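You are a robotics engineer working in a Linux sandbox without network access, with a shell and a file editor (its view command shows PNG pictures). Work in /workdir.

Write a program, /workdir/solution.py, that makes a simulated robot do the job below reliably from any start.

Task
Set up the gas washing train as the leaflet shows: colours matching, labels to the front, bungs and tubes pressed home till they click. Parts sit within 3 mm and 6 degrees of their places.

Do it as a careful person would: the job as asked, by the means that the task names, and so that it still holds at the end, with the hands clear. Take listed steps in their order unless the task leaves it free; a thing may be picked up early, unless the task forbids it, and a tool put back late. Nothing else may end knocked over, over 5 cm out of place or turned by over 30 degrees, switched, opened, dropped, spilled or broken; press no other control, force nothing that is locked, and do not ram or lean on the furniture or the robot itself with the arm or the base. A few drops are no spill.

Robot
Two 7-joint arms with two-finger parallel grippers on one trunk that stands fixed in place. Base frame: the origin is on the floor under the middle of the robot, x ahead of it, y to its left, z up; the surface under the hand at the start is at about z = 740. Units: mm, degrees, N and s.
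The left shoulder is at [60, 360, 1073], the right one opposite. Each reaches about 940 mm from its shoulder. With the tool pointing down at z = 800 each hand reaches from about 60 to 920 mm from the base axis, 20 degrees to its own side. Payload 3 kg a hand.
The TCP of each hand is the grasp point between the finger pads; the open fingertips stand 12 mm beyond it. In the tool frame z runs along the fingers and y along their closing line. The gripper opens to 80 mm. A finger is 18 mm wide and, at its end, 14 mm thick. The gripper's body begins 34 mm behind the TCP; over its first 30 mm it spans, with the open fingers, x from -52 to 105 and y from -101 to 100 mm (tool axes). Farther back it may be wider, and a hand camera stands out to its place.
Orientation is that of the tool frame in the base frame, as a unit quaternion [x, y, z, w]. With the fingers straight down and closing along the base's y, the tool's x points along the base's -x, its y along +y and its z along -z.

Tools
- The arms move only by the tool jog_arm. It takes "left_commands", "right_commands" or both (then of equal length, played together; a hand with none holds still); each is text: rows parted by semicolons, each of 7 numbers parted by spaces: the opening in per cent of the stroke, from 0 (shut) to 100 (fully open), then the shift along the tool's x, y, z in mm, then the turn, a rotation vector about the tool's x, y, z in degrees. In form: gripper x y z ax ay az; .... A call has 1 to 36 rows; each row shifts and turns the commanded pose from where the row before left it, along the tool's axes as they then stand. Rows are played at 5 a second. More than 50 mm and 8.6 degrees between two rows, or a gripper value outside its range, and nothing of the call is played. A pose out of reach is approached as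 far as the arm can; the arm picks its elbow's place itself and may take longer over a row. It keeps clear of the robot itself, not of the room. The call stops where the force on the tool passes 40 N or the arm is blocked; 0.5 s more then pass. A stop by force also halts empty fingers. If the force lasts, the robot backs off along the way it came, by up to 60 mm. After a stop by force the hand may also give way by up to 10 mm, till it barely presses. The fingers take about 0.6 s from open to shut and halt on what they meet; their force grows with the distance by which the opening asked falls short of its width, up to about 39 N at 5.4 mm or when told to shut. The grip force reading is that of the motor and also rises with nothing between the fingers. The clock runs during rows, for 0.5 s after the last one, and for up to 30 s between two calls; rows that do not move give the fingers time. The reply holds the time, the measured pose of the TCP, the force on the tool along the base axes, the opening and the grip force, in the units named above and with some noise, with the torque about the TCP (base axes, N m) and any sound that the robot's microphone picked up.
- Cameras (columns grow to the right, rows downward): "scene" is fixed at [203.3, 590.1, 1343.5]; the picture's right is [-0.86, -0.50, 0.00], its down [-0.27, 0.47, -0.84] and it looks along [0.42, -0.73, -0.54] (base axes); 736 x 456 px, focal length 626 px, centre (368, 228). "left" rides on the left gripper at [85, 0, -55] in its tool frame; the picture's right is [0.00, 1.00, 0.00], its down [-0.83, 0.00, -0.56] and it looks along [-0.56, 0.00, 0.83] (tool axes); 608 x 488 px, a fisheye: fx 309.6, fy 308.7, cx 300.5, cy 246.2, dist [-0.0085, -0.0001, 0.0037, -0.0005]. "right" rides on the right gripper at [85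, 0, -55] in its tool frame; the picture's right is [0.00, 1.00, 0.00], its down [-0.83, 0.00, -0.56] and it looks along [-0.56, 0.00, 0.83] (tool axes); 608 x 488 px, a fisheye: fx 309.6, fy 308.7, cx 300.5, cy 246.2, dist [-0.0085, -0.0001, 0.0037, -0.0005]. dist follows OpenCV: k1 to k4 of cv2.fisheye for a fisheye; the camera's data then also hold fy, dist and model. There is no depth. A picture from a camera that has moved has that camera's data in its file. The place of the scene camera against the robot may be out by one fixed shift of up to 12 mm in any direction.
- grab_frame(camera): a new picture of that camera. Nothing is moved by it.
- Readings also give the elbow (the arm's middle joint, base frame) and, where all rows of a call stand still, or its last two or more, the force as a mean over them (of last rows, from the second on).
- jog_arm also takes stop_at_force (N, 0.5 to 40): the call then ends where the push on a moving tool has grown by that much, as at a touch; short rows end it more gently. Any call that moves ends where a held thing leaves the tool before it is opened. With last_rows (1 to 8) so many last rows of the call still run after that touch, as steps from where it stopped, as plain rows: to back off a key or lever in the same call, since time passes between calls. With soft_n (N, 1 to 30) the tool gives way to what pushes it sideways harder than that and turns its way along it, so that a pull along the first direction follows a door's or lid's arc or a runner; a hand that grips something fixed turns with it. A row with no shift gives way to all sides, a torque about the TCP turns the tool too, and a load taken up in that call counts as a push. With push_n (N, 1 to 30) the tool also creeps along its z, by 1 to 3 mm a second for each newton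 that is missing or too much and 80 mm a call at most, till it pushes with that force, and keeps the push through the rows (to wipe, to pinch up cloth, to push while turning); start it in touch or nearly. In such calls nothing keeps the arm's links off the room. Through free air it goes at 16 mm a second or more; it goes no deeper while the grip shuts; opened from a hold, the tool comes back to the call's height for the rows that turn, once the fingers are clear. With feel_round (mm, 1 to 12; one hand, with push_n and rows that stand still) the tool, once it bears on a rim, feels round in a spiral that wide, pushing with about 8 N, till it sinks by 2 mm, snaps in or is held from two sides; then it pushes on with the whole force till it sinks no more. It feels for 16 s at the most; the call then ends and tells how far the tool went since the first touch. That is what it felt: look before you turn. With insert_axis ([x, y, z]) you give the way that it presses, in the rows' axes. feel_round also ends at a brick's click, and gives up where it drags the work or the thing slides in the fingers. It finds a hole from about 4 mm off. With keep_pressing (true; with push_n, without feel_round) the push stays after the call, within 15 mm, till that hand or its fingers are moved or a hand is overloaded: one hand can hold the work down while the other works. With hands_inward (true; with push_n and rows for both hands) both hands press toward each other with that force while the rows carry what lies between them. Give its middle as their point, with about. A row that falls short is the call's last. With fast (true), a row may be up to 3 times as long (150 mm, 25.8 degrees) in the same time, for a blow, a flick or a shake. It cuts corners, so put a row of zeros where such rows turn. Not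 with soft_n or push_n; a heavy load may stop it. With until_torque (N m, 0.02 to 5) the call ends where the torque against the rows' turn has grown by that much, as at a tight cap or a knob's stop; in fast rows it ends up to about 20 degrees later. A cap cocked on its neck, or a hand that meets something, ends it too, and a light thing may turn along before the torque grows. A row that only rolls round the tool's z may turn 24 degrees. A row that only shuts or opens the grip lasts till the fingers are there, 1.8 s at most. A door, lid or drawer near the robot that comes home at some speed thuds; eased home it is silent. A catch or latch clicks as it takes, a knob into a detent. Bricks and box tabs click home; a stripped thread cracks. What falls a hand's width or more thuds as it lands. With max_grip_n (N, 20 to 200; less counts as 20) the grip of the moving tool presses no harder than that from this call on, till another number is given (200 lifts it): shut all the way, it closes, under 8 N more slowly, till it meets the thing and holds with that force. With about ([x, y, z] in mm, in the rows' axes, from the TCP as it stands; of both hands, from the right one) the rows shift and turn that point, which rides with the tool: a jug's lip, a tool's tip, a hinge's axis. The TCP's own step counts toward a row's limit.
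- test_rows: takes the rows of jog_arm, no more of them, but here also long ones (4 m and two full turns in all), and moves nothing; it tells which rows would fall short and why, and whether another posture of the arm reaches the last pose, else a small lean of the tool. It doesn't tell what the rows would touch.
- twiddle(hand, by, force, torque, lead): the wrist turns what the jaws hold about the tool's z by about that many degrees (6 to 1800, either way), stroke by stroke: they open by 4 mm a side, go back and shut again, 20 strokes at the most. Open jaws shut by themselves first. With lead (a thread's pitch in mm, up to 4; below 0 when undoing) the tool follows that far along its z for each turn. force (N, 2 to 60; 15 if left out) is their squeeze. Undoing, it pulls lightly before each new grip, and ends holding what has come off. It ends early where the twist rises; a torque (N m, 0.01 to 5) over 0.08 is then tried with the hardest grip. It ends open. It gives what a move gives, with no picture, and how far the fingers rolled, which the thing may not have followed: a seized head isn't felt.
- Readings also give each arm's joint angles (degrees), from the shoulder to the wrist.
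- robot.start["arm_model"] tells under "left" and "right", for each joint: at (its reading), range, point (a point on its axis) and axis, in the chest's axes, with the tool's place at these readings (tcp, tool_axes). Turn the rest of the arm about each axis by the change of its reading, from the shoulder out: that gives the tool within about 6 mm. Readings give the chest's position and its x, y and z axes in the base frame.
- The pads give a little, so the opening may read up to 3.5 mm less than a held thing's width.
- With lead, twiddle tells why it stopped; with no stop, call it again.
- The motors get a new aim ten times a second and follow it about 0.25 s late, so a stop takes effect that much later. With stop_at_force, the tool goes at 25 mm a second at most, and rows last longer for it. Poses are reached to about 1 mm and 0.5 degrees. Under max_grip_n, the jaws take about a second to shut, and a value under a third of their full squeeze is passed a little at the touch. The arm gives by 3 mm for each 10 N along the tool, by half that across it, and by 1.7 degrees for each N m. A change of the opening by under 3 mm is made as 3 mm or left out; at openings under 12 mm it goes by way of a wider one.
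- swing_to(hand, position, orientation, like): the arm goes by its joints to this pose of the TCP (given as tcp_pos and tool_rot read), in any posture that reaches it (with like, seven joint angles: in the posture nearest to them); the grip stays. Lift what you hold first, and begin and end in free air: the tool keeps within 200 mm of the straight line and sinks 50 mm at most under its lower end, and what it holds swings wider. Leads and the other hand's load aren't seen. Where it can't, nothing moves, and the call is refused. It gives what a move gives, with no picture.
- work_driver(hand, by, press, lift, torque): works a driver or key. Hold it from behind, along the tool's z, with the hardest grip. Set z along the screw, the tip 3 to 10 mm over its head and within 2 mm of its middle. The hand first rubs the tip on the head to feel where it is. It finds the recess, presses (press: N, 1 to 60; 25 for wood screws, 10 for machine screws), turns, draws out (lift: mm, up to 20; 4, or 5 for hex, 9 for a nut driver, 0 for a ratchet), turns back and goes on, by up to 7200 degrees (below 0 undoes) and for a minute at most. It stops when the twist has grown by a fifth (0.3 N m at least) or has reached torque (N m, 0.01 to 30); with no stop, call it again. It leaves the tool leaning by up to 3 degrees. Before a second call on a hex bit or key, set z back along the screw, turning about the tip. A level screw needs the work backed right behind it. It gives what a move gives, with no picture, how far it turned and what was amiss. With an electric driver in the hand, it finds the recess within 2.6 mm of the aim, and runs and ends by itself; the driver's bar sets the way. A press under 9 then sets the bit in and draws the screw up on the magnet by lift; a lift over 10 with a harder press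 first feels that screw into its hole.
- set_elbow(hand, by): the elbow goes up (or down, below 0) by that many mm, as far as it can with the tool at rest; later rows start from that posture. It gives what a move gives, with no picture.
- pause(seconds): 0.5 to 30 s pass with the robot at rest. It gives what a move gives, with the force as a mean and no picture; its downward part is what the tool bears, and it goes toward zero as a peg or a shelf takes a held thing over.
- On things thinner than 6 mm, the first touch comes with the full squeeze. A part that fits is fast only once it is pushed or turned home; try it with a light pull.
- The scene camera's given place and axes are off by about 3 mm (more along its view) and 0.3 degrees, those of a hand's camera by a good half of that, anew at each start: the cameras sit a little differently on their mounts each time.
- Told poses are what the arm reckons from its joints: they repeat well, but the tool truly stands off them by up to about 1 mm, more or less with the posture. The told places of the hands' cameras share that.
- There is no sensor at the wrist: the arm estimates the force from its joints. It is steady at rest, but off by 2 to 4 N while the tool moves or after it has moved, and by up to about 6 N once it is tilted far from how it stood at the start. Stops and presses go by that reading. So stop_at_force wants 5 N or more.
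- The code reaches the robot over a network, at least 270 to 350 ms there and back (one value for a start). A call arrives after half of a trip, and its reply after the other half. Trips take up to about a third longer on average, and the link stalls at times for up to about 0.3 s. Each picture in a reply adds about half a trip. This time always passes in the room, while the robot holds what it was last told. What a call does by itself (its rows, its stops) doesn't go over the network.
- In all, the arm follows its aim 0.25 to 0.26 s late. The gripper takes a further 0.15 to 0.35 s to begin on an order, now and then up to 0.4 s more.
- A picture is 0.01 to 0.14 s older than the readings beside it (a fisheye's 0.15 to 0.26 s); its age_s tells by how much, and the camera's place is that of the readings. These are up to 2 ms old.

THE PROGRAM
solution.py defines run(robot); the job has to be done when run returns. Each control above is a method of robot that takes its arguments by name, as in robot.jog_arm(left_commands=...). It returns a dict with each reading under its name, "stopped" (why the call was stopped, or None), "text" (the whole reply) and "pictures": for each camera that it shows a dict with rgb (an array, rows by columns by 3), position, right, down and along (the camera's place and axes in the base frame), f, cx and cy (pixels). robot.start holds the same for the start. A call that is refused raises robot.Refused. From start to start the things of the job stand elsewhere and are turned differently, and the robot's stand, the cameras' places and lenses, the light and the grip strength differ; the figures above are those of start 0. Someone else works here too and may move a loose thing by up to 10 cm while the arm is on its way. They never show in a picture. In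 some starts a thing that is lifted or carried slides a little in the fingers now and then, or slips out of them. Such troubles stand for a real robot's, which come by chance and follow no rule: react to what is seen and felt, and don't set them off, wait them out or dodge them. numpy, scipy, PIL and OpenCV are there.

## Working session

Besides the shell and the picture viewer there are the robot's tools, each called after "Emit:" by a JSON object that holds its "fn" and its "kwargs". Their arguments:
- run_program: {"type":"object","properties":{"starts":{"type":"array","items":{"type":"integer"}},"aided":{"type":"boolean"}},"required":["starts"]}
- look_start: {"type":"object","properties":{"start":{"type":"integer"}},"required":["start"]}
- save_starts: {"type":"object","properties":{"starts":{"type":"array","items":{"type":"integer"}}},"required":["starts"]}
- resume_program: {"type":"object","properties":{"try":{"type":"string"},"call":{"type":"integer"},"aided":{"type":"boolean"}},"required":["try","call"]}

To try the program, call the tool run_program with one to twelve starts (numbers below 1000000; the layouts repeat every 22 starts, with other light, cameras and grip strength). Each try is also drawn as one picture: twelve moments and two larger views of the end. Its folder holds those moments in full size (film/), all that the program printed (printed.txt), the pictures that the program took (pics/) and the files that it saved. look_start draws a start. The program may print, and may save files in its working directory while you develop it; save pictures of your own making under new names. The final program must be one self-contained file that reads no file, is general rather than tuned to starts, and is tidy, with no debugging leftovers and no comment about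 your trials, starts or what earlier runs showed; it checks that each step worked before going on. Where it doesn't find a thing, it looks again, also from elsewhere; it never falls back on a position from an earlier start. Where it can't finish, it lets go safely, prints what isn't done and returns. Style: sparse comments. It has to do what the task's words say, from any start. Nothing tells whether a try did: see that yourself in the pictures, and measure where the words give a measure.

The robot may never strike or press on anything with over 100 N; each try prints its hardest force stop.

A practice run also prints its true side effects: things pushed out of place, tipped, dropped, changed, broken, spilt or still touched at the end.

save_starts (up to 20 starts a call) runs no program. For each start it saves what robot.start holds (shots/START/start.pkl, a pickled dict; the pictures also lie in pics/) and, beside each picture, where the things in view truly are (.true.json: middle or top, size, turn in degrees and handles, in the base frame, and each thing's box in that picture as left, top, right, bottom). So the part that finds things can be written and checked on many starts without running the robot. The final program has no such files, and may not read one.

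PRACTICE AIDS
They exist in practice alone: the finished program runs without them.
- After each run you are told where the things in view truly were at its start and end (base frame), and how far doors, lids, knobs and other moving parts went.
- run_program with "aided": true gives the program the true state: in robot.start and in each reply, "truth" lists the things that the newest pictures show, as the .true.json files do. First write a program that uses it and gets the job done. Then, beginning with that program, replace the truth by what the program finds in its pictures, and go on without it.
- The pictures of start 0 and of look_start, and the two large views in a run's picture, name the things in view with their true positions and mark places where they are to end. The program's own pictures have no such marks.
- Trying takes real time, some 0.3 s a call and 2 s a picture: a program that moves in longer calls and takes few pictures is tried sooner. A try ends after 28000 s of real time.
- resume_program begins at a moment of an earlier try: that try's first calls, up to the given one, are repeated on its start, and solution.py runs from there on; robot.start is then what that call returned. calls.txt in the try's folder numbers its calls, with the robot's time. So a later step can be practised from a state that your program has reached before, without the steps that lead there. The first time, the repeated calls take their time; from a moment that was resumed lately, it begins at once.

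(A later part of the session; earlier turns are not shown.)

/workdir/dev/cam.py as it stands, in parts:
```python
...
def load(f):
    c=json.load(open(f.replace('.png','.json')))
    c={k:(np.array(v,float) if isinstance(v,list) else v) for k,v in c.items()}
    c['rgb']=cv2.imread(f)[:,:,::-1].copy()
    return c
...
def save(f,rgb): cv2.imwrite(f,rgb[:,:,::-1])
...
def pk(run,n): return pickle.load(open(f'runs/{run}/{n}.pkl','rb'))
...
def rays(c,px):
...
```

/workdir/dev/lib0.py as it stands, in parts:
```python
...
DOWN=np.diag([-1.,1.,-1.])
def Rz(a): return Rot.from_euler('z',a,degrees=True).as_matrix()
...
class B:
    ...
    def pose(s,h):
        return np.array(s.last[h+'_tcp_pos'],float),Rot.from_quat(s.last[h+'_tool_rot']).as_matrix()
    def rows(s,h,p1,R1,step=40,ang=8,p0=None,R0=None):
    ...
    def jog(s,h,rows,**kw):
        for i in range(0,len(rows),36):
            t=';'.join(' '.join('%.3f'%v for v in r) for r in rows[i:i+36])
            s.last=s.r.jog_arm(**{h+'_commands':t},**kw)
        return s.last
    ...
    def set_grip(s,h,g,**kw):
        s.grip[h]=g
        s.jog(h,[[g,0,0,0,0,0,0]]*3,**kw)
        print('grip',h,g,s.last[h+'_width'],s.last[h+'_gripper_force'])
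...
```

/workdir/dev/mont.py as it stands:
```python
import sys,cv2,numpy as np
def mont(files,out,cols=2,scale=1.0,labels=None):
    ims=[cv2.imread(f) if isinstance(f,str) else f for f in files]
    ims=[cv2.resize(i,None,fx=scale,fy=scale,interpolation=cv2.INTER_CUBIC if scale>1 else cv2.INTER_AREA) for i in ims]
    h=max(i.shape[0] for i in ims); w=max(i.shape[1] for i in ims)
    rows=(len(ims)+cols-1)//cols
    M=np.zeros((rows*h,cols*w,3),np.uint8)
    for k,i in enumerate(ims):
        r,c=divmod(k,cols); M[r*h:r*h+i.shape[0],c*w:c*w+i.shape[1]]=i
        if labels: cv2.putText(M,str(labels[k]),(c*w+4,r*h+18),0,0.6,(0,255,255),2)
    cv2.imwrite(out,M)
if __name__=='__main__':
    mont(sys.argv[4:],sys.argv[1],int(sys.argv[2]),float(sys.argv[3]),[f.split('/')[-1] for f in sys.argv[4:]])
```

View /workdir/view/a.png

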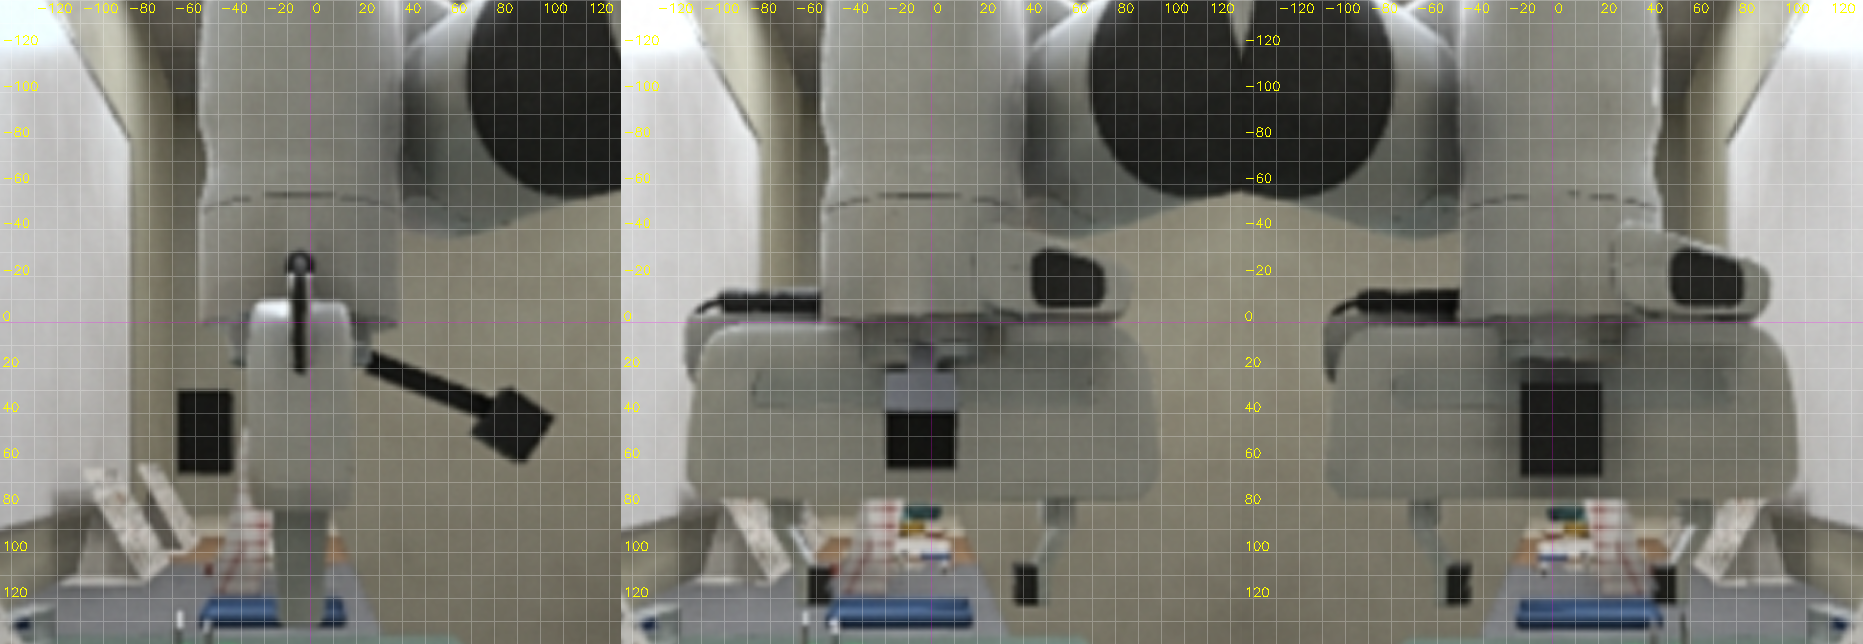

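View /workdir/view/b.png

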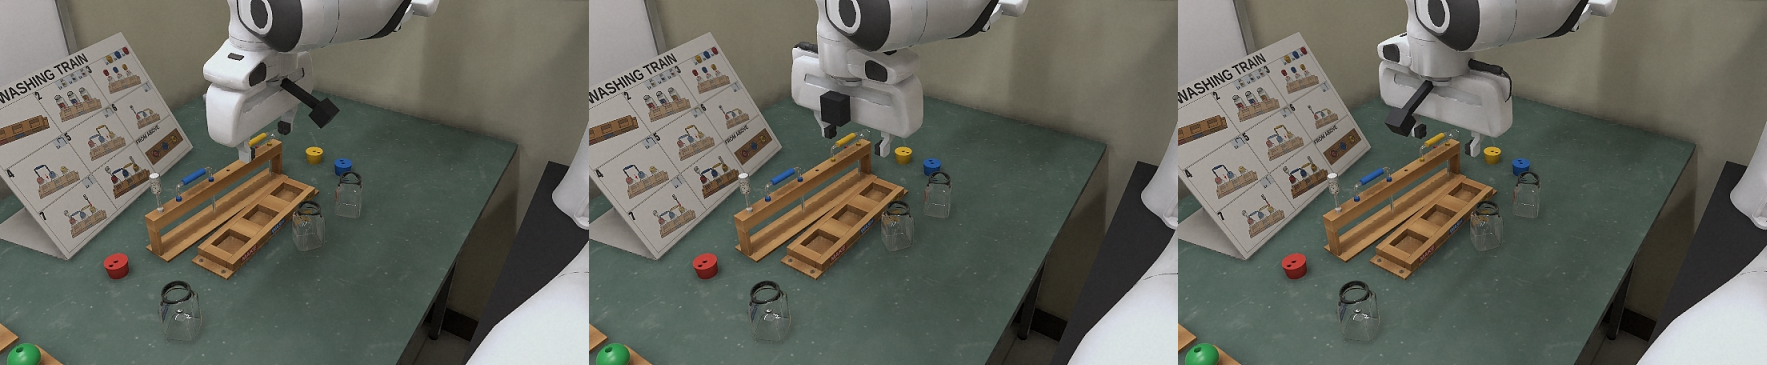

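```bash
cd /workdir
python3 -c "
import sys; sys.path.insert(0,'dev')
from cam import *
from mont import mont
import glob
ims=[];lab=[]
for s in (0,2,9):
  for h in ('left','right'):
    c=load(f'shots/{s}/pics/000_{h}.png'); ims.append(c['rgb'][290:470,50:550,::-1]); lab.append(f'{s}{h}')
mont(ims,'view/a.png',2,1.8,lab)
for s in range(22):
  d=pickle.load(open(f'shots/{s}/start.pkl','rb'))
  from scipy.spatial.transform import Rotation as Rot
  for h in ('left','right'):
    c=d['pictures'][h]; R=Rot.from_quat(d[h+'_tool_rot']).as_matrix()
    if s<6: print(s,h,np.round(R.T@(c['position']-d[h+'_tcp_pos']),1),np.round(R.T@c['along'],4),np.round(R.T@c['right'],4),c['f'],c['fy'],c['cx'],c['cy'],c['dist'],d[h+'_width'])
"
```

```text
0 left [ 85.2   0.4 -55.4] [-5.618e-01 -6.000e-04  8.272e-01] [0.001  1.     0.0014] 309.6 308.7 300.5 246.2 [-0.0085 -0.0001  0.0037 -0.0005] 80.1
0 right [ 85.3  -0.5 -55.1] [-0.5619 -0.0009  0.8273] [6.0e-04 1.0e+00 1.5e-03] 309.6 308.7 300.5 246.2 [-0.0085 -0.0001  0.0037 -0.0005] 80.1
1 left [ 84.3   0.3 -55.5] [-5.628e-01 -8.000e-04  8.267e-01] [-6.e-04  1.e+00  6.e-04] 309.6 308.7 300.5 246.2 [-0.0085 -0.0001  0.0037 -0.0005] 80.1
1 right [ 85.7   0.1 -55.3] [-5.620e-01 -7.000e-04  8.271e-01] [-1.4e-03  1.0e+00 -1.0e-04] 309.6 308.7 300.5 246.2 [-0.0085 -0.0001  0.0037 -0.0005] 80.1
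2 left [ 85.5   0.8 -55.3] [-0.5624  0.0017  0.8269] [ 0.0013  1.     -0.0012] 309.6 308.7 300.5 246.2 [-0.0085 -0.0001  0.0037 -0.0005] 80.0
2 right [ 85.5  -0.4 -55.1] [-0.5617  0.0019  0.8273] [ 0.001   1.     -0.0016] 309.6 308.7 300.5 246.2 [-0.0085 -0.0001  0.0037 -0.0005] 80.0
3 left [ 86.   -0.7 -55.5] [-0.5623  0.001   0.827 ] [ 1.e-03  1.e+00 -6.e-04] 309.6 308.7 300.5 246.2 [-0.0085 -0.0001  0.0037 -0.0005] 80.1
3 right [ 84.4   0.2 -55.3] [-5.619e-01  7.000e-04  8.272e-01] [ 7.e-04  1.e+00 -3.e-04] 309.6 308.7 300.5 246.2 [-0.0085 -0.0001  0.0037 -0.0005] 80.1
4 left [ 85.8  -0.1 -55.1] [-5.602e-01  8.000e-04  8.284e-01] [0.0014 1.     0.    ] 309.6 308.7 300.5 246.2 [-0.0085 -0.0001  0.0037 -0.0005] 79.9
4 right [ 84.7  -0.2 -55.2] [-0.561   0.001   0.8279] [ 8.e-04  1.e+00 -7.e-04] 309.6 308.7 300.5 246.2 [-0.0085 -0.0001  0.0037 -0.0005] 79.9
5 left [ 84.4  -0.3 -55.6] [-0.5615 -0.0012  0.8275] [-1.4e-03  1.0e+00  6.0e-04] 309.6 308.7 300.5 246.2 [-0.0085 -0.0001  0.0037 -0.0005] 79.9
5 right [ 85.5   0.4 -55.1] [-0.5612 -0.0013  0.8277] [-1.1e-03  1.0e+00  9.0e-04] 309.6 308.7 300.5 246.2 [-0.0085 -0.0001  0.0037 -0.0005] 79.9
```

View /workdir/view/a.png

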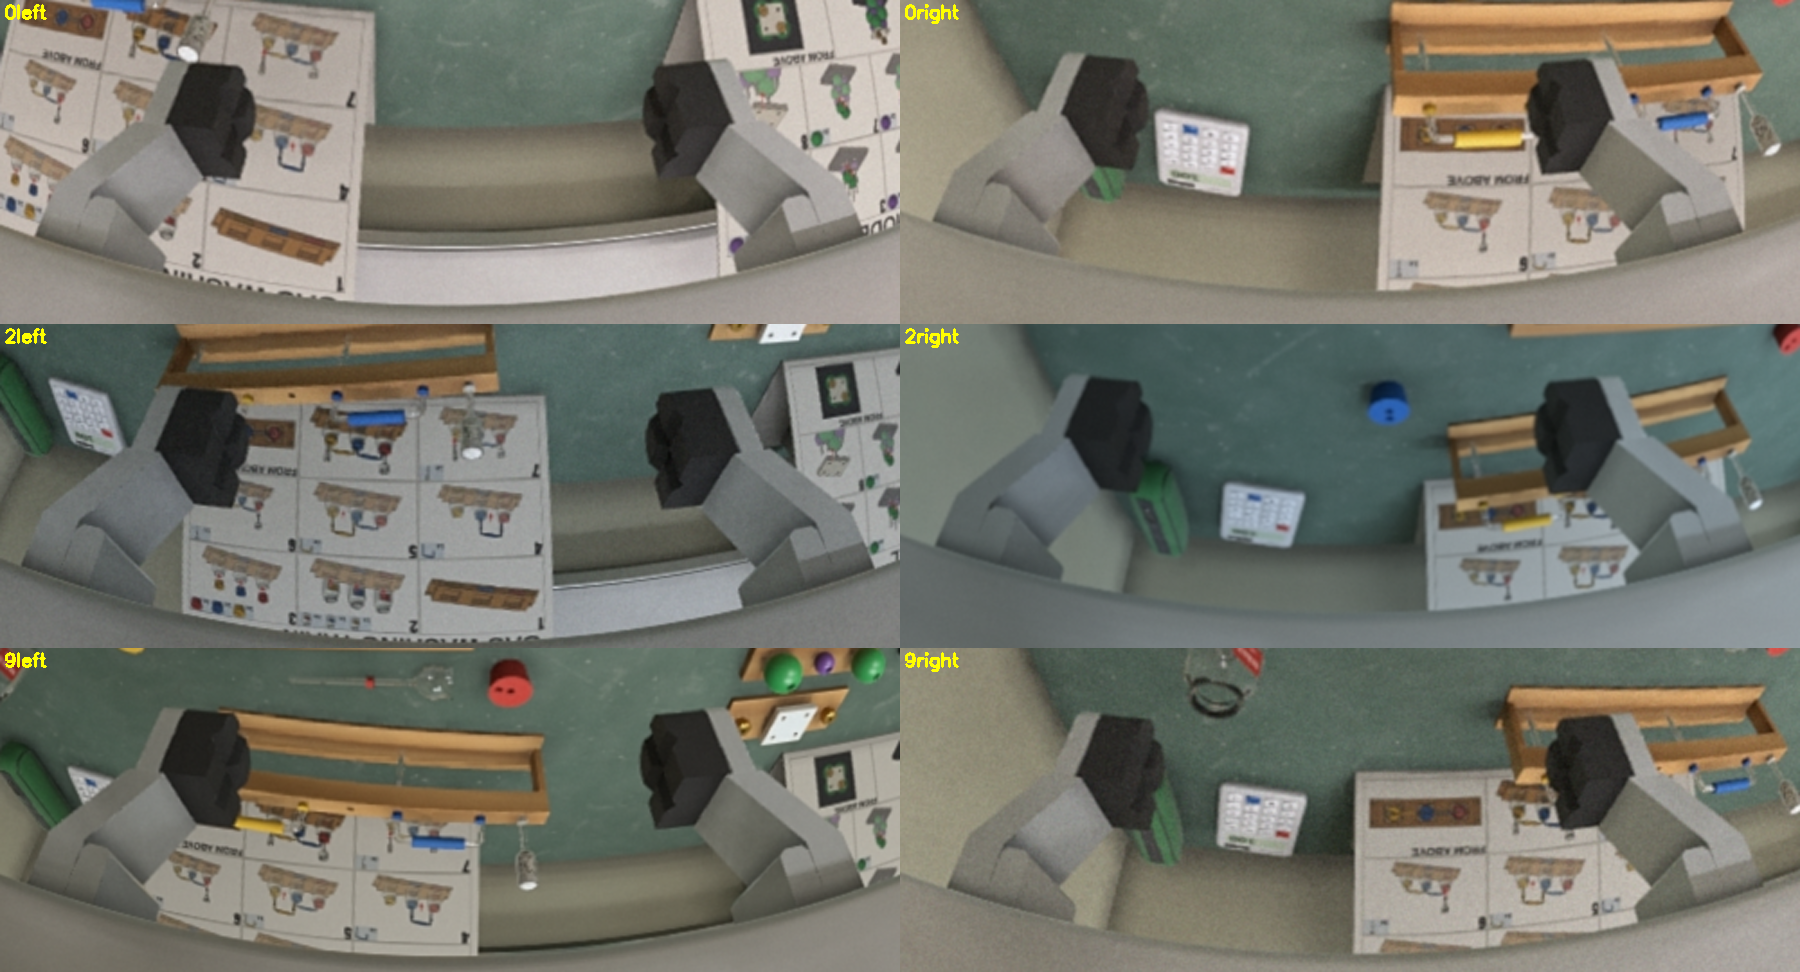

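```bash
cd /workdir; cat > dev/padmean.py <<'E'
import sys; sys.path.insert(0,'dev')
from cam import *
from scipy.spatial.transform import Rotation as Rot
G=[];told=[]
for s in range(22):
  d=pickle.load(open(f'shots/{s}/start.pkl','rb'))
  for h in ('left','right'):
    c=d['pictures'][h]; R=Rot.from_quat(d[h+'_tool_rot']).as_matrix()
    g=c['rgb'].astype(np.float32).mean(2)
    G.append(g); told.append(R.T@(c['position']-d[h+'_tcp_pos'])-[85,0,-55])
told=np.array(told)
S=8
boxes=[(130,310,200,400),(396,310,466,400)]
out=[];sh=[]
for (x0,y0,x1,y1) in boxes:
    D=[]
    for g in G:
        p=g[y0-12:y1+12,x0-12:x1+12]; lo=np.percentile(p,12)
        D.append(np.clip((p-lo)/(lo*0.9+8),0,1).astype(np.float32))
    shifts=np.zeros((len(D),2))
    for it in range(6):
        A=[cv2.warpAffine(p,np.float32([[1,0,-s[0]],[0,1,-s[1]]]),p.shape[::-1],borderMode=cv2.BORDER_REPLICATE) for p,s in zip(D,shifts)]
        M=np.median(A,0).astype(np.float32)
        T=cv2.resize(M[12:-12,12:-12],None,fx=4,fy=4,interpolation=cv2.INTER_CUBIC)
        for i,p in enumerate(D):
            r=cv2.matchTemplate(cv2.resize(p,None,fx=4,fy=4,interpolation=cv2.INTER_CUBIC),T,cv2.TM_CCOEFF_NORMED)
            shifts[i]=np.array(cv2.minMaxLoc(r)[3])/4-12
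        shifts-=shifts.mean(0)
    A=[cv2.warpAffine(g,np.float32([[S,0,-S*(x0+s[0])],[0,S,-S*(y0+s[1])]]),((x1-x0)*S,(y1-y0)*S),flags=cv2.INTER_CUBIC) for g,s in zip(G,shifts)]
    M=np.median(A,0); im=np.clip(M*1.8,0,255).astype(np.uint8); im=np.dstack([im]*3)
    for x in range(x0,x1):
        if x%5==0: im[:, (x-x0)*S,0]=255 if x%10==0 else 160; cv2.putText(im,str(x),((x-x0)*S,12),0,.4,(255,255,0)) if x%10==0 else 0
    for y in range(y0,y1):
        if y%5==0: im[(y-y0)*S,:,0]=255 if y%10==0 else 160; cv2.putText(im,str(y),(0,(y-y0)*S),0,.4,(255,255,0)) if y%10==0 else 0
    out.append(im); sh.append(shifts); np.save(f'dev/pad{len(out)}.npy',M)
save('view/a.png',np.hstack(out))
sh=np.hstack(sh); print(sh.std(0))
F=np.c_[(sh[:,0]+sh[:,2])/2,(sh[:,1]+sh[:,3])/2,sh[:,2]-sh[:,0],sh[:,3]-sh[:,1]]
print(F.std(0), told.std(0), told.mean(0)); print(np.round(np.corrcoef(F.T,told.T)[:4,4:],2))
E
python3 dev/padmean.py
```

```text
[3.56334266 2.64862938 3.97527547 2.64840998]
[2.85444927 2.60924161 4.94053939 0.90887782] [0.57581888 0.43977505 0.19272559] [ 0.17722295 -0.09399696 -0.34478268]
[[ 0.33 -0.11  0.04]
 [-0.08  0.07  0.24]
 [ 0.23  0.25  0.14]
 [-0.18  0.19  0.1 ]]
```

View /workdir/view/a.png

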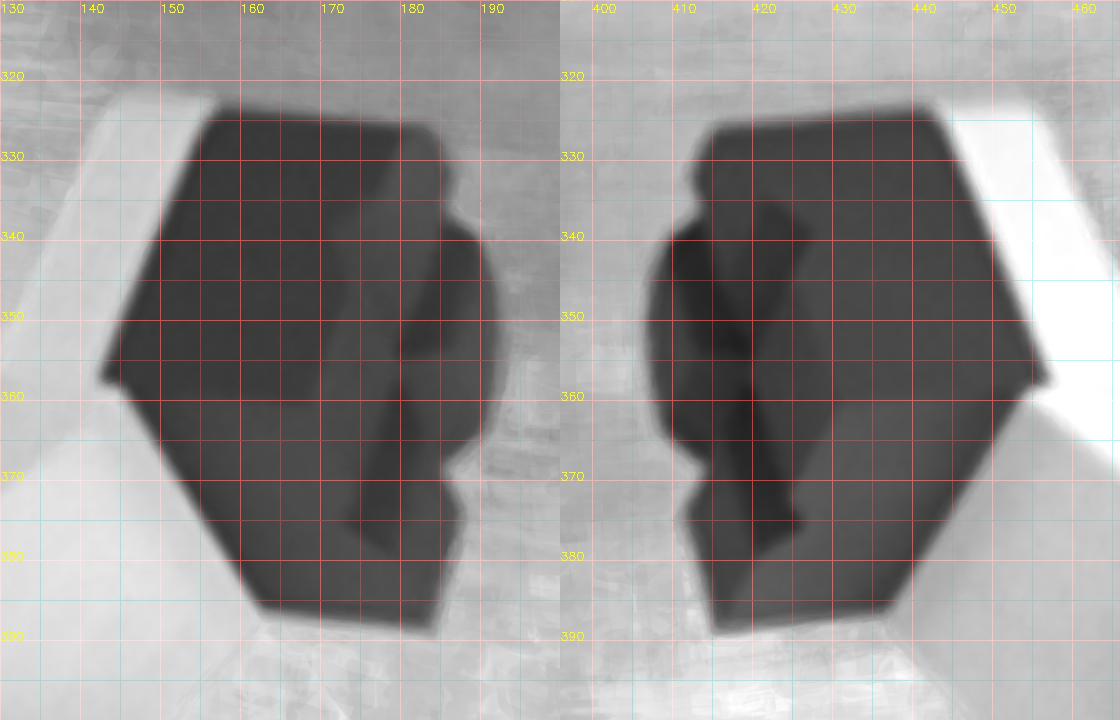

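```bash
cd /workdir; python3 -c "
import sys; sys.path.insert(0,'dev')
from cam import *
a=np.arctan2(0.5618,0.8272)
for cx,cy in ((300.0,245.7),(299.6,245.7)):
  c=dict(position=np.array([85,0,-55.]),right=np.array([0,1.,0]),down=np.array([-np.cos(a),0,-np.sin(a)]),along=np.array([-np.sin(a),0,np.cos(a)]),f=309.6,fy=308.7,cx=cx,cy=cy,dist=np.array([-0.0085,-0.0001,0.0037,-0.0005]),model='fisheye')
  for n,px,x in (('A',(156.9,323.0),8.8),('A2',(442.3,322.9),8.8),('B',(182.5,325.7),8.8),('C',(142.2,357.5),8.8),('C2',(457.2,357.5),8.8),('D',(145.3,359),8.8),('E',(162.3,386.3),-8.8),('E2',(436.8,386.3),-8.8),('F',(183.6,389.2),-8.8),('G',(192.3,351),0)):
    d=rays(c,px); t=(x-85)/d[0]; print(n,np.round(c['position']+t*d,2))
"; python3 -c "import numba" ; python3 -c "import torch"; python3 -c "import sklearn"; python3 -c "import mujoco"; python3 -c "import matplotlib"; which gcc
```

```text
A [  8.8  -49.27   9.69]
A2 [ 8.8  48.98  9.77]
B [  8.8  -39.34   9.38]
C [  8.8  -49.52  -5.44]
C2 [ 8.8  49.31 -5.41]
D [  8.8  -48.22  -5.85]
E [ -8.8  -48.6   -5.46]
E2 [-8.8  48.25 -5.41]
F [ -8.8  -40.26  -5.49]
G [  0.   -37.07   5.46]
A [  8.8  -49.12   9.7 ]
A2 [ 8.8  49.13  9.75]
B [  8.8  -39.2    9.39]
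C [  8.8  -49.38  -5.42]
C2 [ 8.8  49.45 -5.43]
D [  8.8  -48.08  -5.83]
E [ -8.8  -48.44  -5.44]
E2 [-8.8  48.4  -5.43]
F [ -8.8  -40.11  -5.47]
G [  0.   -36.92   5.47]Traceback (most recent call last):
  File "<string>", line 1, in <module>
    import numba
ModuleNotFoundError: No module named 'numba'
Traceback (most recent call last):
  File "<string>", line 1, in <module>
    import torch
ModuleNotFoundError: No module named 'torch'
Traceback (most recent call last):
  File "<string>", line 1, in <module>
    import sklearn
ModuleNotFoundError: No module named 'sklearn'
Traceback (most recent call last):
  File "<string>", line 1, in <module>
    import matplotlib
ModuleNotFoundError: No module named 'matplotlib'
which: no gcc in (/usr/local/sbin:/usr/local/bin:/usr/sbin:/usr/bin:/sbin:/bin)
```

```bash
cd /workdir; mkdir -p src; cat > src/a_base.py <<'E'
"""Sets up the gas washing train: bottles, bungs, link tubes, thistle funnel, drying tube."""
import itertools

import cv2
import numpy as np
from scipy import ndimage
from scipy.optimize import least_squares
from scipy.spatial.transform import Rotation

HANDS = ("left", "right")
COLOURS = ("red", "blue", "yellow")
TABLE = 740.0
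X, Y, Z = np.eye(3)


def unit(v):
    return v / np.maximum(np.linalg.norm(v, axis=-1, keepdims=True), 1e-9)


def wrap(angle, period=360.0):
    return (angle + period / 2) % period - period / 2


def heading(angle):
    return np.array([np.cos(np.radians(angle)), np.sin(np.radians(angle)), 0.0])


def bearing(v):
    return float(np.degrees(np.arctan2(v[1], v[0])))


def turn(axis, angle):
    return Rotation.from_rotvec(np.radians(angle) * np.asarray(axis, float)).as_matrix()


def rotvec(matrix):
    return np.degrees(Rotation.from_matrix(matrix).as_rotvec())


def frame(position=(0, 0, 0), rotation=np.eye(3)):
    pose = np.eye(4)
    pose[:3, :3], pose[:3, 3] = rotation, position
    return pose


def upright(x, y, z, yaw):
    return frame((x, y, z), turn(Z, yaw))


def inverse(pose):
    return frame(-pose[:3, :3].T @ pose[:3, 3], pose[:3, :3].T)


def apply(pose, points):
    return np.asarray(points, float) @ pose[:3, :3].T + pose[:3, 3]


def shifted(pose, offset):
    return frame(pose[:3, 3] + offset, pose[:3, :3])


def nudged(pose, x):
    """The pose moved by x[:3] and turned by the rotation vector x[3:], in its own axes."""
    return pose @ frame(x[:3], Rotation.from_rotvec(np.radians(x[3:6])).as_matrix())


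def gap(a, b):
    """Distance and angle between two poses."""
    return np.linalg.norm(a[:3, 3] - b[:3, 3]), np.linalg.norm(rotvec(a[:3, :3].T @ b[:3, :3]))


def lean(pose):
    return float(np.degrees(np.arccos(np.clip(pose[2, 2], -1, 1))))
E
cat > dev/vis0.py <<'E'
exec(open('/workdir/src/a_base.py').read())
_a=np.radians(34.18)
MOUNT=frame((85,0,-55),np.array([[0,1,0],[-np.cos(_a),0,-np.sin(_a)],[-np.sin(_a),0,np.cos(_a)]]).T)
def told_pose(p):
    R=np.array([p['right'],p['down'],p['along']],float).T
    u,_,vt=np.linalg.svd(R)
    return frame(p['position'],u@vt)
class View:
    def __init__(s,p,pose):
        s.rgb=p['rgb'].astype(np.float32); s.pose=pose; s.f=np.array([p['f'],p.get('fy',p['f'])]); s.c=np.array([p['cx'],p['cy']])-0.5; s.k=p.get('dist')
        s.grey=s.rgb.mean(2)
    def project(s,P):
        d=(np.asarray(P,float)-s.pose[:3,3])@s.pose[:3,:3]
        r=np.hypot(d[...,0],d[...,1])+1e-9; t=np.arctan2(r,d[...,2]); t2=t*t;k=s.k
        td=t*(1+t2*(k[0]+t2*(k[1]+t2*(k[2]+t2*k[3]))))
        return s.c+s.f*d[...,:2]*(td/r)[...,None]
def sample(img,px):
    px=px.astype(np.float32)
    return cv2.remap(img,px[...,0],px[...,1],cv2.INTER_LINEAR,borderMode=cv2.BORDER_REPLICATE)
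def find_edges(v,img,P,T,O,reach,floor):
    """P points, T tangents, O: direction toward brighter side"""
    a=v.project(P); t=unit(v.project(P+0.2*T)-a); n=np.stack([-t[:,1],t[:,0]],1)
    n*=np.sign(((v.project(P+0.2*O)-a)*n).sum(1))[:,None]
    s=np.arange(-reach-1,reach+1.01,0.5)
    prof=sum(sample(img,a[:,None]+s[None,:,None]*n[:,None]+w*t[:,None]) for w in(-1,0,1))/3
    g=ndimage.gaussian_filter1d(prof,1.6,axis=1,order=1)*2
    w=g*np.exp(-0.35*(s/reach)**2)
    i=np.clip(w[:,2:-2].argmax(1)+2,2,len(s)-3); r=np.arange(len(a))
    l,m,h=g[r,i-1],g[r,i],g[r,i+1]
    off=s[i]+0.5*np.clip(0.5*(l-h)/np.minimum(l-2*m+h,-1e-9),-1,1)
    ok=(m>floor)&(m>=0.97*l)&(m>=0.97*h)&(a>4).all(1)&(a<np.array(img.shape[::-1])-5).all(1)
    return a+off[:,None]*n,n,ok
def seg(a,b,n,trim=0.12):
    a,b=np.array(a,float),np.array(b,float)
    return a+np.linspace(trim,1-trim,n)[:,None]*(b-a),np.tile(unit(b-a),(n,1))
def fit(views,imgs,model,x0,reaches,floor,mask=None):
    x=np.array(x0,float)
    for reach in reaches:
        P,T,O=model(x); found=[find_edges(v,im,P,T,O,reach,floor) for v,im in zip(views,imgs)]
        if mask: found=[(q,n,ok&mask(v,q)) for v,(q,n,ok) in zip(views,found)]
        def res(x):
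            P=model(x)[0]
            return np.concatenate([((v.project(P[ok])-q[ok])*n[ok]).sum(1) for v,(q,n,ok) in zip(views,found)])
        r=least_squares(res,x,loss='cauchy',f_scale=max(0.4,reach/5)); x=r.x
    return x,r.fun,sum(f[2].sum() for f in found)/len(P)/len(views)
def pad_model(width):
    A,B,C,D,E,F=np.array([(8.8,9.12,9.72),(8.8,-.8,9.39),(8.8,9.4,-5.43),(8.8,8.1,-5.83),(-8.8,8.42,-5.44),(-8.8,.1,-5.47)])
    mid=np.array([3,4,0.])
    P,T,O=[],[],[]
    for a,b,o,n in((A,B,Z,8),(A,C,Y,12),(D,E,Y,12),(E,F,-X,6)):
        p,t=seg(a,b,n,0.15)
        for s in(1,-1):
            m=np.array([1,s,1]); P.append((p+[0,width/2,0])*m); T.append(t*m); O.append(np.tile(o*m,(n,1)))
    return [np.vstack(k) for k in(P,T,O)]
def calibrate(pics,width=80.0):
    vs=[View(p,MOUNT) for p in pics]; ims=[np.log(v.grey+15) for v in vs]
    P,T,O=pad_model(width)
    def model(x):
        M=MOUNT@inverse(nudged(MOUNT,[x[0],x[1],x[2],0,0,x[3]]))
        return apply(M,P),T,O
    x,r,fr=fit(vs,ims,model,np.zeros(4),(14,8,4,2),0.04)
    return x,np.median(abs(r)),fr
E
cat > dev/t1.py <<'E'
import sys; sys.path.insert(0,'dev')
from cam import pk,pickle
exec(open('dev/vis0.py').read())
np.set_printoptions(precision=2,suppress=True,linewidth=160)
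allx=[]
for s in range(22):
    d=pickle.load(open(f'shots/{s}/start.pkl','rb'))
    for h in HANDS:
        x,r,fr=calibrate([d['pictures'][h]],d[h+'_width']); allx.append(x)
        if s<3 or fr<0.9 or r>0.2: print(s,h,x,round(r,2),round(fr,2))
print(np.mean(allx,0),np.std(allx,0))
R='005_start12'
d=pickle.load(open(f'shots/12/start.pkl','rb'))
sets={'left':['red_top','funnel_top','blink_top','tray_l','tray_all','tray_front'],'right':['blue_top','yellow_top','gen_top','tray_r','ylink_top']}
V={}
for h in HANDS:
    for n in sets[h]: print(h,n,calibrate([pk(R,n)]))
    x=calibrate([pk(R,n) for n in sets[h]])[0]
    tool=frame(d[h+'_tcp_pos'],Rotation.from_quat(d[h+'_tool_rot']).as_matrix())
    corr=inverse(told_pose(d['pictures'][h]))@tool@nudged(MOUNT,[x[0],x[1],x[2],0,0,x[3]])
    for n in sets[h]: V[n]=View(pk(R,n),told_pose(pk(R,n))@corr)
def tray(x):
    T0=upright(x[0],x[1],x[2],x[3]); P,T,O=[],[],[]
    for c in(-1,0,1):
        for k in range(4):
            o=heading(90*k); t=heading(90*k+90); h=x[4]/2 if k%2==0 else x[5]/2
            p,tt=seg(c*x[6]*X+o*h-t*25,c*x[6]*X+o*h+t*25,10); P.append(p);T.append(tt);O.append(np.tile(o,(10,1)))
    return apply(T0,np.vstack(P)),np.vstack(T)@T0[:3,:3].T,np.vstack(O)@T0[:3,:3].T
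mask=lambda v,q:(q[:,1]<315)&(np.hypot(*(q-v.c).T)<290)
for names in (['tray_l','tray_all','funnel_top'],['tray_l','tray_all','funnel_top','tray_front'],['tray_r','yellow_top','ylink_top']):
    vs=[V[n] for n in names]
    x,r,fr=fit(vs,[np.log(v.rgb[...,0]+15) for v in vs],tray,[582,9,764,-90,52,52,90],(8,4,2,2),0.03,mask)
    print(names,x,np.median(abs(r)),fr)
E
python3 dev/t1.py
```

```text
0 left [ 0.38 -0.06  0.12  0.06] 0.17 0.93
0 right [ 2.72  0.15 -2.66 -0.24] 0.16 1.0
1 left [ 1.3   0.12 -3.16 -0.16] 0.19 1.0
1 right [-0.58 -1.94 -1.12 -0.18] 0.17 1.0
2 left [ 0.71  0.29  3.35 -0.05] 0.17 1.0
2 right [ 1.63  1.1  -1.99 -0.04] 0.18 1.0
5 left [-0.37  0.67  1.62 -0.21] 0.22 1.0
9 left [1.25 0.12 1.18 0.05] 0.21 1.0
17 left [-0.55  2.44  2.36 -0.39] 0.2 1.0
[ 0.07  0.04 -0.05 -0.07] [1.1  0.94 2.03 0.14]
left red_top (array([ 1.56,  0.94,  0.16, -0.24]), np.float64(0.12101911579360711), np.float64(1.0))
left funnel_top (array([ 1.56,  0.94,  0.17, -0.24]), np.float64(0.12157580615458713), np.float64(0.9868421052631579))
left blink_top (array([ 1.6 ,  0.97,  0.17, -0.21]), np.float64(0.10521600736187753), np.float64(0.9868421052631579))
left tray_l (array([ 1.64,  0.95,  0.18, -0.12]), np.float64(0.11013742846908572), np.float64(0.9342105263157895))
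left tray_all (array([ 1.56,  0.92,  0.15, -0.26]), np.float64(0.15636304618071992), np.float64(0.9868421052631579))
left tray_front (array([ 1.48,  0.93,  0.26, -0.32]), np.float64(0.15749181221726205), np.float64(0.9605263157894737))
right blue_top (array([-0.46,  0.72, -1.54,  0.05]), np.float64(0.1568695316436437), np.float64(1.0))
right yellow_top (array([-0.45,  0.69, -1.57,  0.09]), np.float64(0.15972456004593838), np.float64(0.9342105263157895))
right gen_top (array([-0.46,  0.73, -1.52,  0.04]), np.float64(0.21969470588250556), np.float64(1.0))
right tray_r (array([-0.46,  0.73, -1.53,  0.03]), np.float64(0.2119375078269901), np.float64(1.0))
right ylink_top (array([-0.43,  0.73, -1.53,  0.1 ]), np.float64(0.18794971817401562), np.float64(1.0))
['tray_l', 'tray_all', 'funnel_top'] [585.14  10.48 762.86 -89.81  51.29  51.42  90.19] 0.26332200506356856 0.7916666666666666
['tray_l', 'tray_all', 'funnel_top', 'tray_front'] [585.18  10.31 762.62 -89.77  51.33  51.36  90.18] 0.30199449606854994 0.79375
['tray_r', 'yellow_top', 'ylink_top'] [585.68  10.38 763.56 -90.12  51.84  51.65  90.06] 0.18909608657793336 0.5888888888888889
```

```bash
cd /workdir
cat >> dev/lib0.py <<'E'
    def show(s,h,tag=''):
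        L=s.last; std=('clock','left','right','chest','stopped','text','truth','pictures')
        print(tag,h,'t',L['clock'],'p',L[h+'_tcp_pos'],'F',L[h+'_contact_force'],'T',L[h+'_ft_torque'],'w',L[h+'_width'],'gf',L[h+'_gripper_force'],'stop',L['stopped'],{k:v for k,v in L.items() if not k.startswith(std)})
    def tr(s,cam,*names):
        r=s.r.grab_frame(camera=cam)
        for t in r['truth'] if isinstance(r['truth'],list) else r['truth']['things']:
            if any(n in t['name'] for n in names): print('   truth',t['name'],t['centre'],t['yaw'],t['tilt'],t['foot_top_z'])
    def go(s,h,p,R,step=40,**kw):
        s.jog(h,s.rows(h,p,R,step),**kw)
    def fine(s,h,p,R):
        s.go(h,p,R); e=s.pose(h)[0]-p
        s.go(h,p,R); e2=s.pose(h)[0]-p
        s.go(h,p,R); print('  fine',np.round(e,1),np.round(e2,1),np.round(s.pose(h)[0]-p,1),'%.2f'%np.degrees(Rot.from_matrix(s.pose(h)[1].T@R).magnitude()))
E
cat > dev/e4.py <<'E'
def run(robot):
    b=B(robot)
    def bottle(h,xy,yaw,gy,py,name):
        R=Rz(gy)@DOWN
        b.go(h,[*xy,920],R); b.fine(h,[*xy,860],R); b.go(h,[*xy,797],R,stop_at_force=10); b.show(h,'down')
        b.set_grip(h,0); b.show(h,'grip')
        b.go(h,[*xy,900],R); b.show(h,'lift'); b.tr(h,name)
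        R=Rz(gy+(-90-yaw+180)%360-180)@DOWN
        b.go(h,[585,py,900],R); b.fine(h,[585.3,py+0.3,830],R); b.tr(h,name)
        b.go(h,[585.3,py+0.3,795],R,step=5,stop_at_force=8); b.show(h,'set'); b.tr(h,name)
        b.set_grip(h,80); p,_=b.pose(h); b.go(h,p+[0,0,100],R); b.tr(h,name); b.grip[h]=100
    b.go('left',[550,400,1000],DOWN)
    bottle('right',(575,-290),-107,-17,100,'generator')
    b.go('right',[550,-300,1000],DOWN)
    bottle('left',(438,206),82,82,10,'wash')
    b.go('left',[550,400,1000],DOWN)
    bottle('right',(496,32),52,52,-80,'trap')
    b.go('right',[550,-300,1000],DOWN)
    h='left'; R=Rz(5)@DOWN
    b.go(h,[626,234,900],R); b.fine(h,[626,234,830],R); b.go(h,[626,234,768],R,stop_at_force=10); b.show(h,'down')
    b.set_grip(h,0); b.show(h,'grip'); b.go(h,[626,234,900],R); b.tr(h,'red'); R=DOWN
    b.go(h,[585,100,900],R); b.fine(h,[585.3,100.3,865],R); b.tr(h,'red')
    b.go(h,[585.3,100.3,830],R,step=3,stop_at_force=6); b.show(h,'touch'); b.tr(h,'red')
    for i in range(8):
        b.jog(h,[[0,0,0,1.5,0,0,0],[0,0,0,0,0,0,0],[0,0,0,0,0,0,0]]); b.show(h,'push'); b.tr(h,'red')
        if b.last['stopped']: break
    print(b.last['text'])
    b.set_grip(h,80); b.show(h,'open');  p,_=b.pose(h); b.go(h,p+[0,0,60],R); b.tr(h,'red')
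E
cat dev/lib0.py dev/e4.py > solution.py
```

```text
(no output)
```

Emit:
{"fn": "run_program", "kwargs": {"starts": [12], "aided": true}}

```text
start 12: the program ran to its end; ended at 140 s after 92 calls; force stops 0; side effects: none; picture: runs/007_start12/film.png
truly, at the start (base frame, mm): generator bottle middle [575.0, -290.0, 782.0], turned -107.0 degrees; wash bottle middle [438.0, 206.0, 782.0], turned 82.0 degrees; trap bottle middle [496.0, 32.0, 782.0], turned 52.0 degrees; red bung middle [626.0, 234.0, 753.0], turned -85.0 degrees; blue bung middle [730.0, -306.0, 753.0], turned 35.0 degrees; yellow bung middle [596.0, -203.0, 753.0], turned -156.0 degrees; blue link tube middle [768.0, 96.0, 805.0], turned -100.0 degrees; yellow link tube middle [737.0, -71.0, 805.0], turned -100.0 degrees; thistle funnel middle [724.0, 210.0, 749.0], turned -9.0 degrees; drying tube middle [782.0, 175.0, 848.0], turned -100.0 degrees; tubing rack middle [756.0, 32.0, 783.0], turned -100.0 degrees; chloride ball middle [661.0, 450.0, 772.0], turned -90.0 degrees; sodium ball middle [599.0, 450.0, 763.0], turned -90.0 degrees; thumb nut middle [760.0, 446.0, 755.0], turned 90.0 degrees; leaflet middle [958.0, 88.0, 873.0], turned -89.0 degrees; chloride ball middle [599.0, 510.0, 772.0], turned -90.0 degrees
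truly, at the end (base frame, mm): generator bottle middle [586.0, 100.0, 788.0], turned -90.0 degrees; wash bottle middle [585.0, 11.0, 788.0], turned -90.0 degrees; trap bottle middle [586.0, -80.0, 788.0], turned -90.0 degrees; red bung middle [586.0, 100.0, 831.0], turned -90.0 degrees; blue bung middle [730.0, -306.0, 753.0], turned 35.0 degrees; yellow bung middle [596.0, -203.0, 753.0], turned -156.0 degrees; blue link tube middle [768.0, 96.0, 805.0], turned -100.0 degrees; yellow link tube middle [737.0, -71.0, 805.0], turned -100.0 degrees; thistle funnel middle [724.0, 210.0, 749.0], turned -9.0 degrees; drying tube middle [782.0, 175.0, 848.0], turned -100.0 degrees; tubing rack middle [756.0, 32.0, 783.0], turned -100.0 degrees; leaflet middle [958.0, 88.0, 873.0], turned -89.0 degrees; sodium ball middle [599.0, 450.0, 763.0], turned -90.0 degrees; chloride ball middle [661.0, 450.0, 772.0], turned -90.0 degrees; thumb nut middle [760.0, 446.0, 755.0], turned 90.0 degrees; chloride ball middle [599.0, 510.0, 772.0], turned -90.0 degrees
0, 100.0, 832.0] -90.0 0 [819.0, 845.0]
push left t 121.5 p [585.4, 100.2, 847.3] F [0.9, 0.9, 1.1] T [-0.03, 0.1, -0.03] w 36.9 gf 42.4 stop None {}
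   truth red bung [586.0, 100.0, 832.0] -90.0 0 [819.0, 845.0]
push left t 123.5 p [585.6, 100.1, 847.3] F [0.1, 1.3, 5.1] T [-0.03, 0.15, -0.03] w 36.9 gf 42.4 stop None {}
   truth red bung [586.0, 100.0, 832.0] -90.0 0 [819.0, 845.0]
push left t 125.4 p [585.5, 100.0, 847.2] F [1.0, 1.9, 6.8] T [-0.05, 0.11, -0.05] w 36.9 gf 43.1 stop None {}
   truth red bung [586.0, 100.0, 832.0] -90.0 0 [819.0, 845.0]
push left t 127.4 p [585.5, 99.9, 847.1] F [-0.5, 1.7, 10.2] T [-0.01, 0.16, -0.05] w 36.9 gf 42.9 stop None {}
   truth red bung [586.0, 100.0, 832.0] -90.0 0 [819.0, 845.0]
push left t 129.4 p [585.6, 99.8, 847.1] F [-1.9, 3.0, 13.7] T [-0.03, 0.15, -0.06] w 36.9 gf 43.3 stop None {}
   truth red bung [586.0, 100.0, 832.0] -90.0 0 [819.0, 845.0]
push left t 131.4 p [585.7, 99.7, 847.0] F [-2.7, 3.4, 17.1] T [-0.02, 0.18, -0.06] w 36.9 gf 43.1 stop None {}
   truth red bung [586.0, 100.0, 832.0] -90.0 0 [819.0, 845.0]
push left t 133.3 p [585.8, 99.6, 847.0] F [-4.1, 4.7, 20.5] T [-0.01, 0.18, -0.05] w 36.9 gf 43.5 stop None {}
   truth red bung [586.0, 99.0, 832.0] -90.0 0 [819.0, 845.0]
push left t 135.3 p [585.7, 99.7, 846.1] F [-5.9, 2.2, 22.3] T [0.08, 0.21, -0.04] w 36.9 gf 42.8 stop None {'heard': 'snap'}
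   truth red bung [586.0, 99.0, 831.0] -90.0 0 [818.0, 844.0]
clock: 135.3
left_tcp_pos: [585.7, 99.7, 846.1]
left_tool_rot: [0.001, 1.0, 0.002, 0.0]
left_contact_force: [-5.9, 2.2, 22.3]
left_mean force: [-6.12, 2.84, 22.65]
left_ft_torque: [0.08, 0.21, -0.04]
left_width: 36.9
left_gripper_force: 42.8
left_joint angles: [6.3, 27.6, 20.0, 118.8, -15.8, 36.2, 37.0]
left_elbow: [271.0, 308.0, 1317.0]
right_tcp_pos: [549.1, -299.6, 1000.8]
right_tool_rot: [0.001, 1.0, 0.0, 0.0]
right_contact_force: [1.0, 1.8, -1.0]
right_mean force: [1.01, 1.73, -1.02]
right_ft_torque: [-0.28, 0.0, 0.08]
right_width: 79.7
right_gripper_force: 0.1
right_joint angles: [25.8, -4.3, -18.6, 134.5, -1.8, 49.6, 8.5]
right_elbow: [120.2, -359.9, 1394.1]
left joints allow a turn about the tool's z of: [270.0, -130.0]
chest position: [-0.6, -0.0, 1073.1]
chest axes: [[1.0, 0.0, 0.0006], [0.0, 1.0, 0.0], [-0.0006, 0.0, 1.0]]
heard: snap
grip left 80 63.9 0.1
open left t 138.5 p [585.4, 99.8, 846.1] F [0.2, 0.1, -1.6] T [0.01, 0.01, -0.01] w 63.9 gf 0.1 stop None {}
   truth red bung [586.0, 100.0, 831.0] -90.0 0 [818.0, 844.0]
```

```bash
cd /workdir; head -42 runs/007_start12/printed.txt | cut -c1-210
```

```text
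  fine [ 0.   0.2 -0.2] [0.  0.2 1. ] [-0.1  0.1 -0.3] 0.40
down right t 10.2 p [574.9, -290.2, 796.4] F [-0.5, -0.4, -0.3] T [0.09, -0.29, 0.23] w 80.0 gf 0.1 stop None {}
grip right 0 49.6 43.3
grip right t 12.6 p [574.9, -290.2, 796.4] F [-0.4, -0.5, -0.5] T [0.08, -0.28, 0.23] w 49.6 gf 43.3 stop None {}
lift right t 14.1 p [574.8, -289.9, 899.7] F [1.5, 0.7, -1.6] T [-0.07, 0.12, 0.06] w 49.6 gf 43.1 stop None {}
   truth generator bottle [575.0, -290.0, 885.0] -107.0 0 [843.0, 927.0]
  fine [0.1 0.  0.5] [0.4 0.  0.5] [0.4 0.  0.2] 0.28
   truth generator bottle [585.0, 100.0, 815.0] -91.0 0 [773.0, 858.0]
set right t 24.0 p [585.8, 100.7, 802.7] F [1.1, 0.2, 0.1] T [-0.14, 0.09, 0.06] w 49.6 gf 42.6 stop stopped in row 8 (right hand): the force on the tool changed by as much as was asked; the commanded pose now 
   truth generator bottle [586.0, 100.0, 788.0] -90.0 0 [746.0, 830.0]
grip right 80 63.5 0.1
   truth generator bottle [586.0, 100.0, 788.0] -90.0 0 [746.0, 830.0]
  fine [-0.5 -0.1  0.3] [ 0.6 -0.3  0.1] [-0.5 -0.4 -0.9] 0.28
down left t 41.2 p [438.1, 206.5, 797.8] F [0.1, 0.7, -0.5] T [-0.22, 0.11, 0.16] w 80.0 gf 0.1 stop None {}
grip left 0 49.6 43.1
grip left t 43.5 p [438.0, 206.5, 797.5] F [-0.2, -0.2, -1.4] T [-0.24, 0.12, 0.1] w 49.6 gf 43.1 stop None {}
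lift left t 45.0 p [437.2, 206.9, 900.1] F [0.6, 0.2, -2.0] T [-0.07, 0.12, -0.03] w 49.6 gf 42.8 stop None {}
   truth wash bottle [437.0, 206.0, 885.0] 82.0 1 [842.0, 927.0]
  fine [0.1 0.  0.5] [0.3 0.4 0. ] [ 0.2  0.2 -0.5] 0.50
   truth wash bottle [585.0, 10.0, 815.0] -90.0 1 [772.0, 857.0]
set left t 56.9 p [585.4, 10.8, 803.8] F [1.5, 0.2, -0.7] T [0.03, -0.22, 0.1] w 49.6 gf 43.5 stop stopped in row 7 (left hand): the force on the tool changed by as much as was asked; the commanded pose now lie
   truth wash bottle [585.0, 11.0, 788.0] -90.0 1 [746.0, 831.0]
grip left 80 63.5 0.1
   truth wash bottle [585.0, 11.0, 788.0] -90.0 0 [746.0, 830.0]
  fine [ 0.5  0.7 -0.1] [ 0.4 -0.4 -0.4] [-1.2 -0.2  0.8] 0.59
down right t 75.4 p [496.4, 31.9, 797.1] F [-1.7, 1.3, -0.1] T [-0.17, -0.35, 0.04] w 79.7 gf 0.1 stop None {}
grip right 0 49.6 43.3
grip right t 77.2 p [496.4, 32.4, 796.8] F [-0.2, 0.6, -0.1] T [-0.08, -0.2, 0.03] w 49.6 gf 43.3 stop None {}
lift right t 78.7 p [496.3, 31.6, 900.2] F [0.7, 0.0, -2.0] T [-0.12, -0.06, 0.01] w 49.6 gf 43.2 stop None {}
   truth trap bottle [496.0, 31.0, 885.0] 52.0 0 [843.0, 927.0]
  fine [0.8 0.3 0. ] [-0.8  0.2  0. ] [0.3 0.2 0. ] 0.30
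   truth trap bottle [586.0, -80.0, 815.0] -90.0 0 [773.0, 857.0]
set right t 90.2 p [585.5, -79.7, 802.8] F [-1.0, -0.1, 1.1] T [-0.11, -0.09, 0.07] w 49.6 gf 43.2 stop stopped in row 8 (right hand): the force on the tool changed by as much as was asked; the commanded pose n
   truth trap bottle [586.0, -80.0, 788.0] -90.0 0 [746.0, 830.0]
grip right 80 63.5 0.1
   truth trap bottle [586.0, -80.0, 788.0] -90.0 0 [746.0, 830.0]
  fine [-0.3 -0.3  0.8] [-0.3  0.1 -0.7] [-0.2  0.4  0.3] 0.26
down left t 106.5 p [626.0, 233.5, 767.8] F [0.0, 0.1, -0.5] T [-0.09, 0.04, 0.08] w 79.7 gf 0.1 stop None {}
grip left 0 33.5 42.8
grip left t 109.2 p [626.0, 233.7, 768.7] F [-0.1, 0.9, 0.4] T [0.02, -0.02, 0.14] w 33.5 gf 42.8 stop None {}
   truth red bung [627.0, 234.0, 884.0] -85.0 0 [871.0, 897.0]
  fine [-0.6  0.4 -0.1] [ 0.8  0.1 -0.2] [-0.3  0.4 -0.3] 0.23
```

```bash
cd /workdir; sed -n '43,48p' runs/007_start12/printed.txt | cut -c1-500; grep -n "set right" runs/007_start12/printed.txt | head -1
```

```text
   truth red bung [585.0, 100.0, 850.0] -90.0 0 [836.0, 863.0]
touch left t 119.5 p [585.3, 100.2, 847.4] F [1.0, 1.0, -0.9] T [-0.06, 0.14, -0.03] w 36.9 gf 42.7 stop stopped in row 9 (left hand): the force on the tool changed by as much as was asked; the commanded pose now lies on the row's line, as far along as the tool got {}
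   truth red bung [586.0, 100.0, 832.0] -90.0 0 [819.0, 845.0]
push left t 121.5 p [585.4, 100.2, 847.3] F [0.9, 0.9, 1.1] T [-0.03, 0.1, -0.03] w 36.9 gf 42.4 stop None {}
   truth red bung [586.0, 100.0, 832.0] -90.0 0 [819.0, 845.0]
push left t 123.5 p [585.6, 100.1, 847.3] F [0.1, 1.3, 5.1] T [-0.03, 0.15, -0.03] w 36.9 gf 42.4 stop None {}
9:set right t 24.0 p [585.8, 100.7, 802.7] F [1.1, 0.2, 0.1] T [-0.14, 0.09, 0.06] w 49.6 gf 42.6 stop stopped in row 8 (right hand): the force on the tool changed by as much as was asked; the commanded pose now lies on the row's line, as far along as the tool got {}
```

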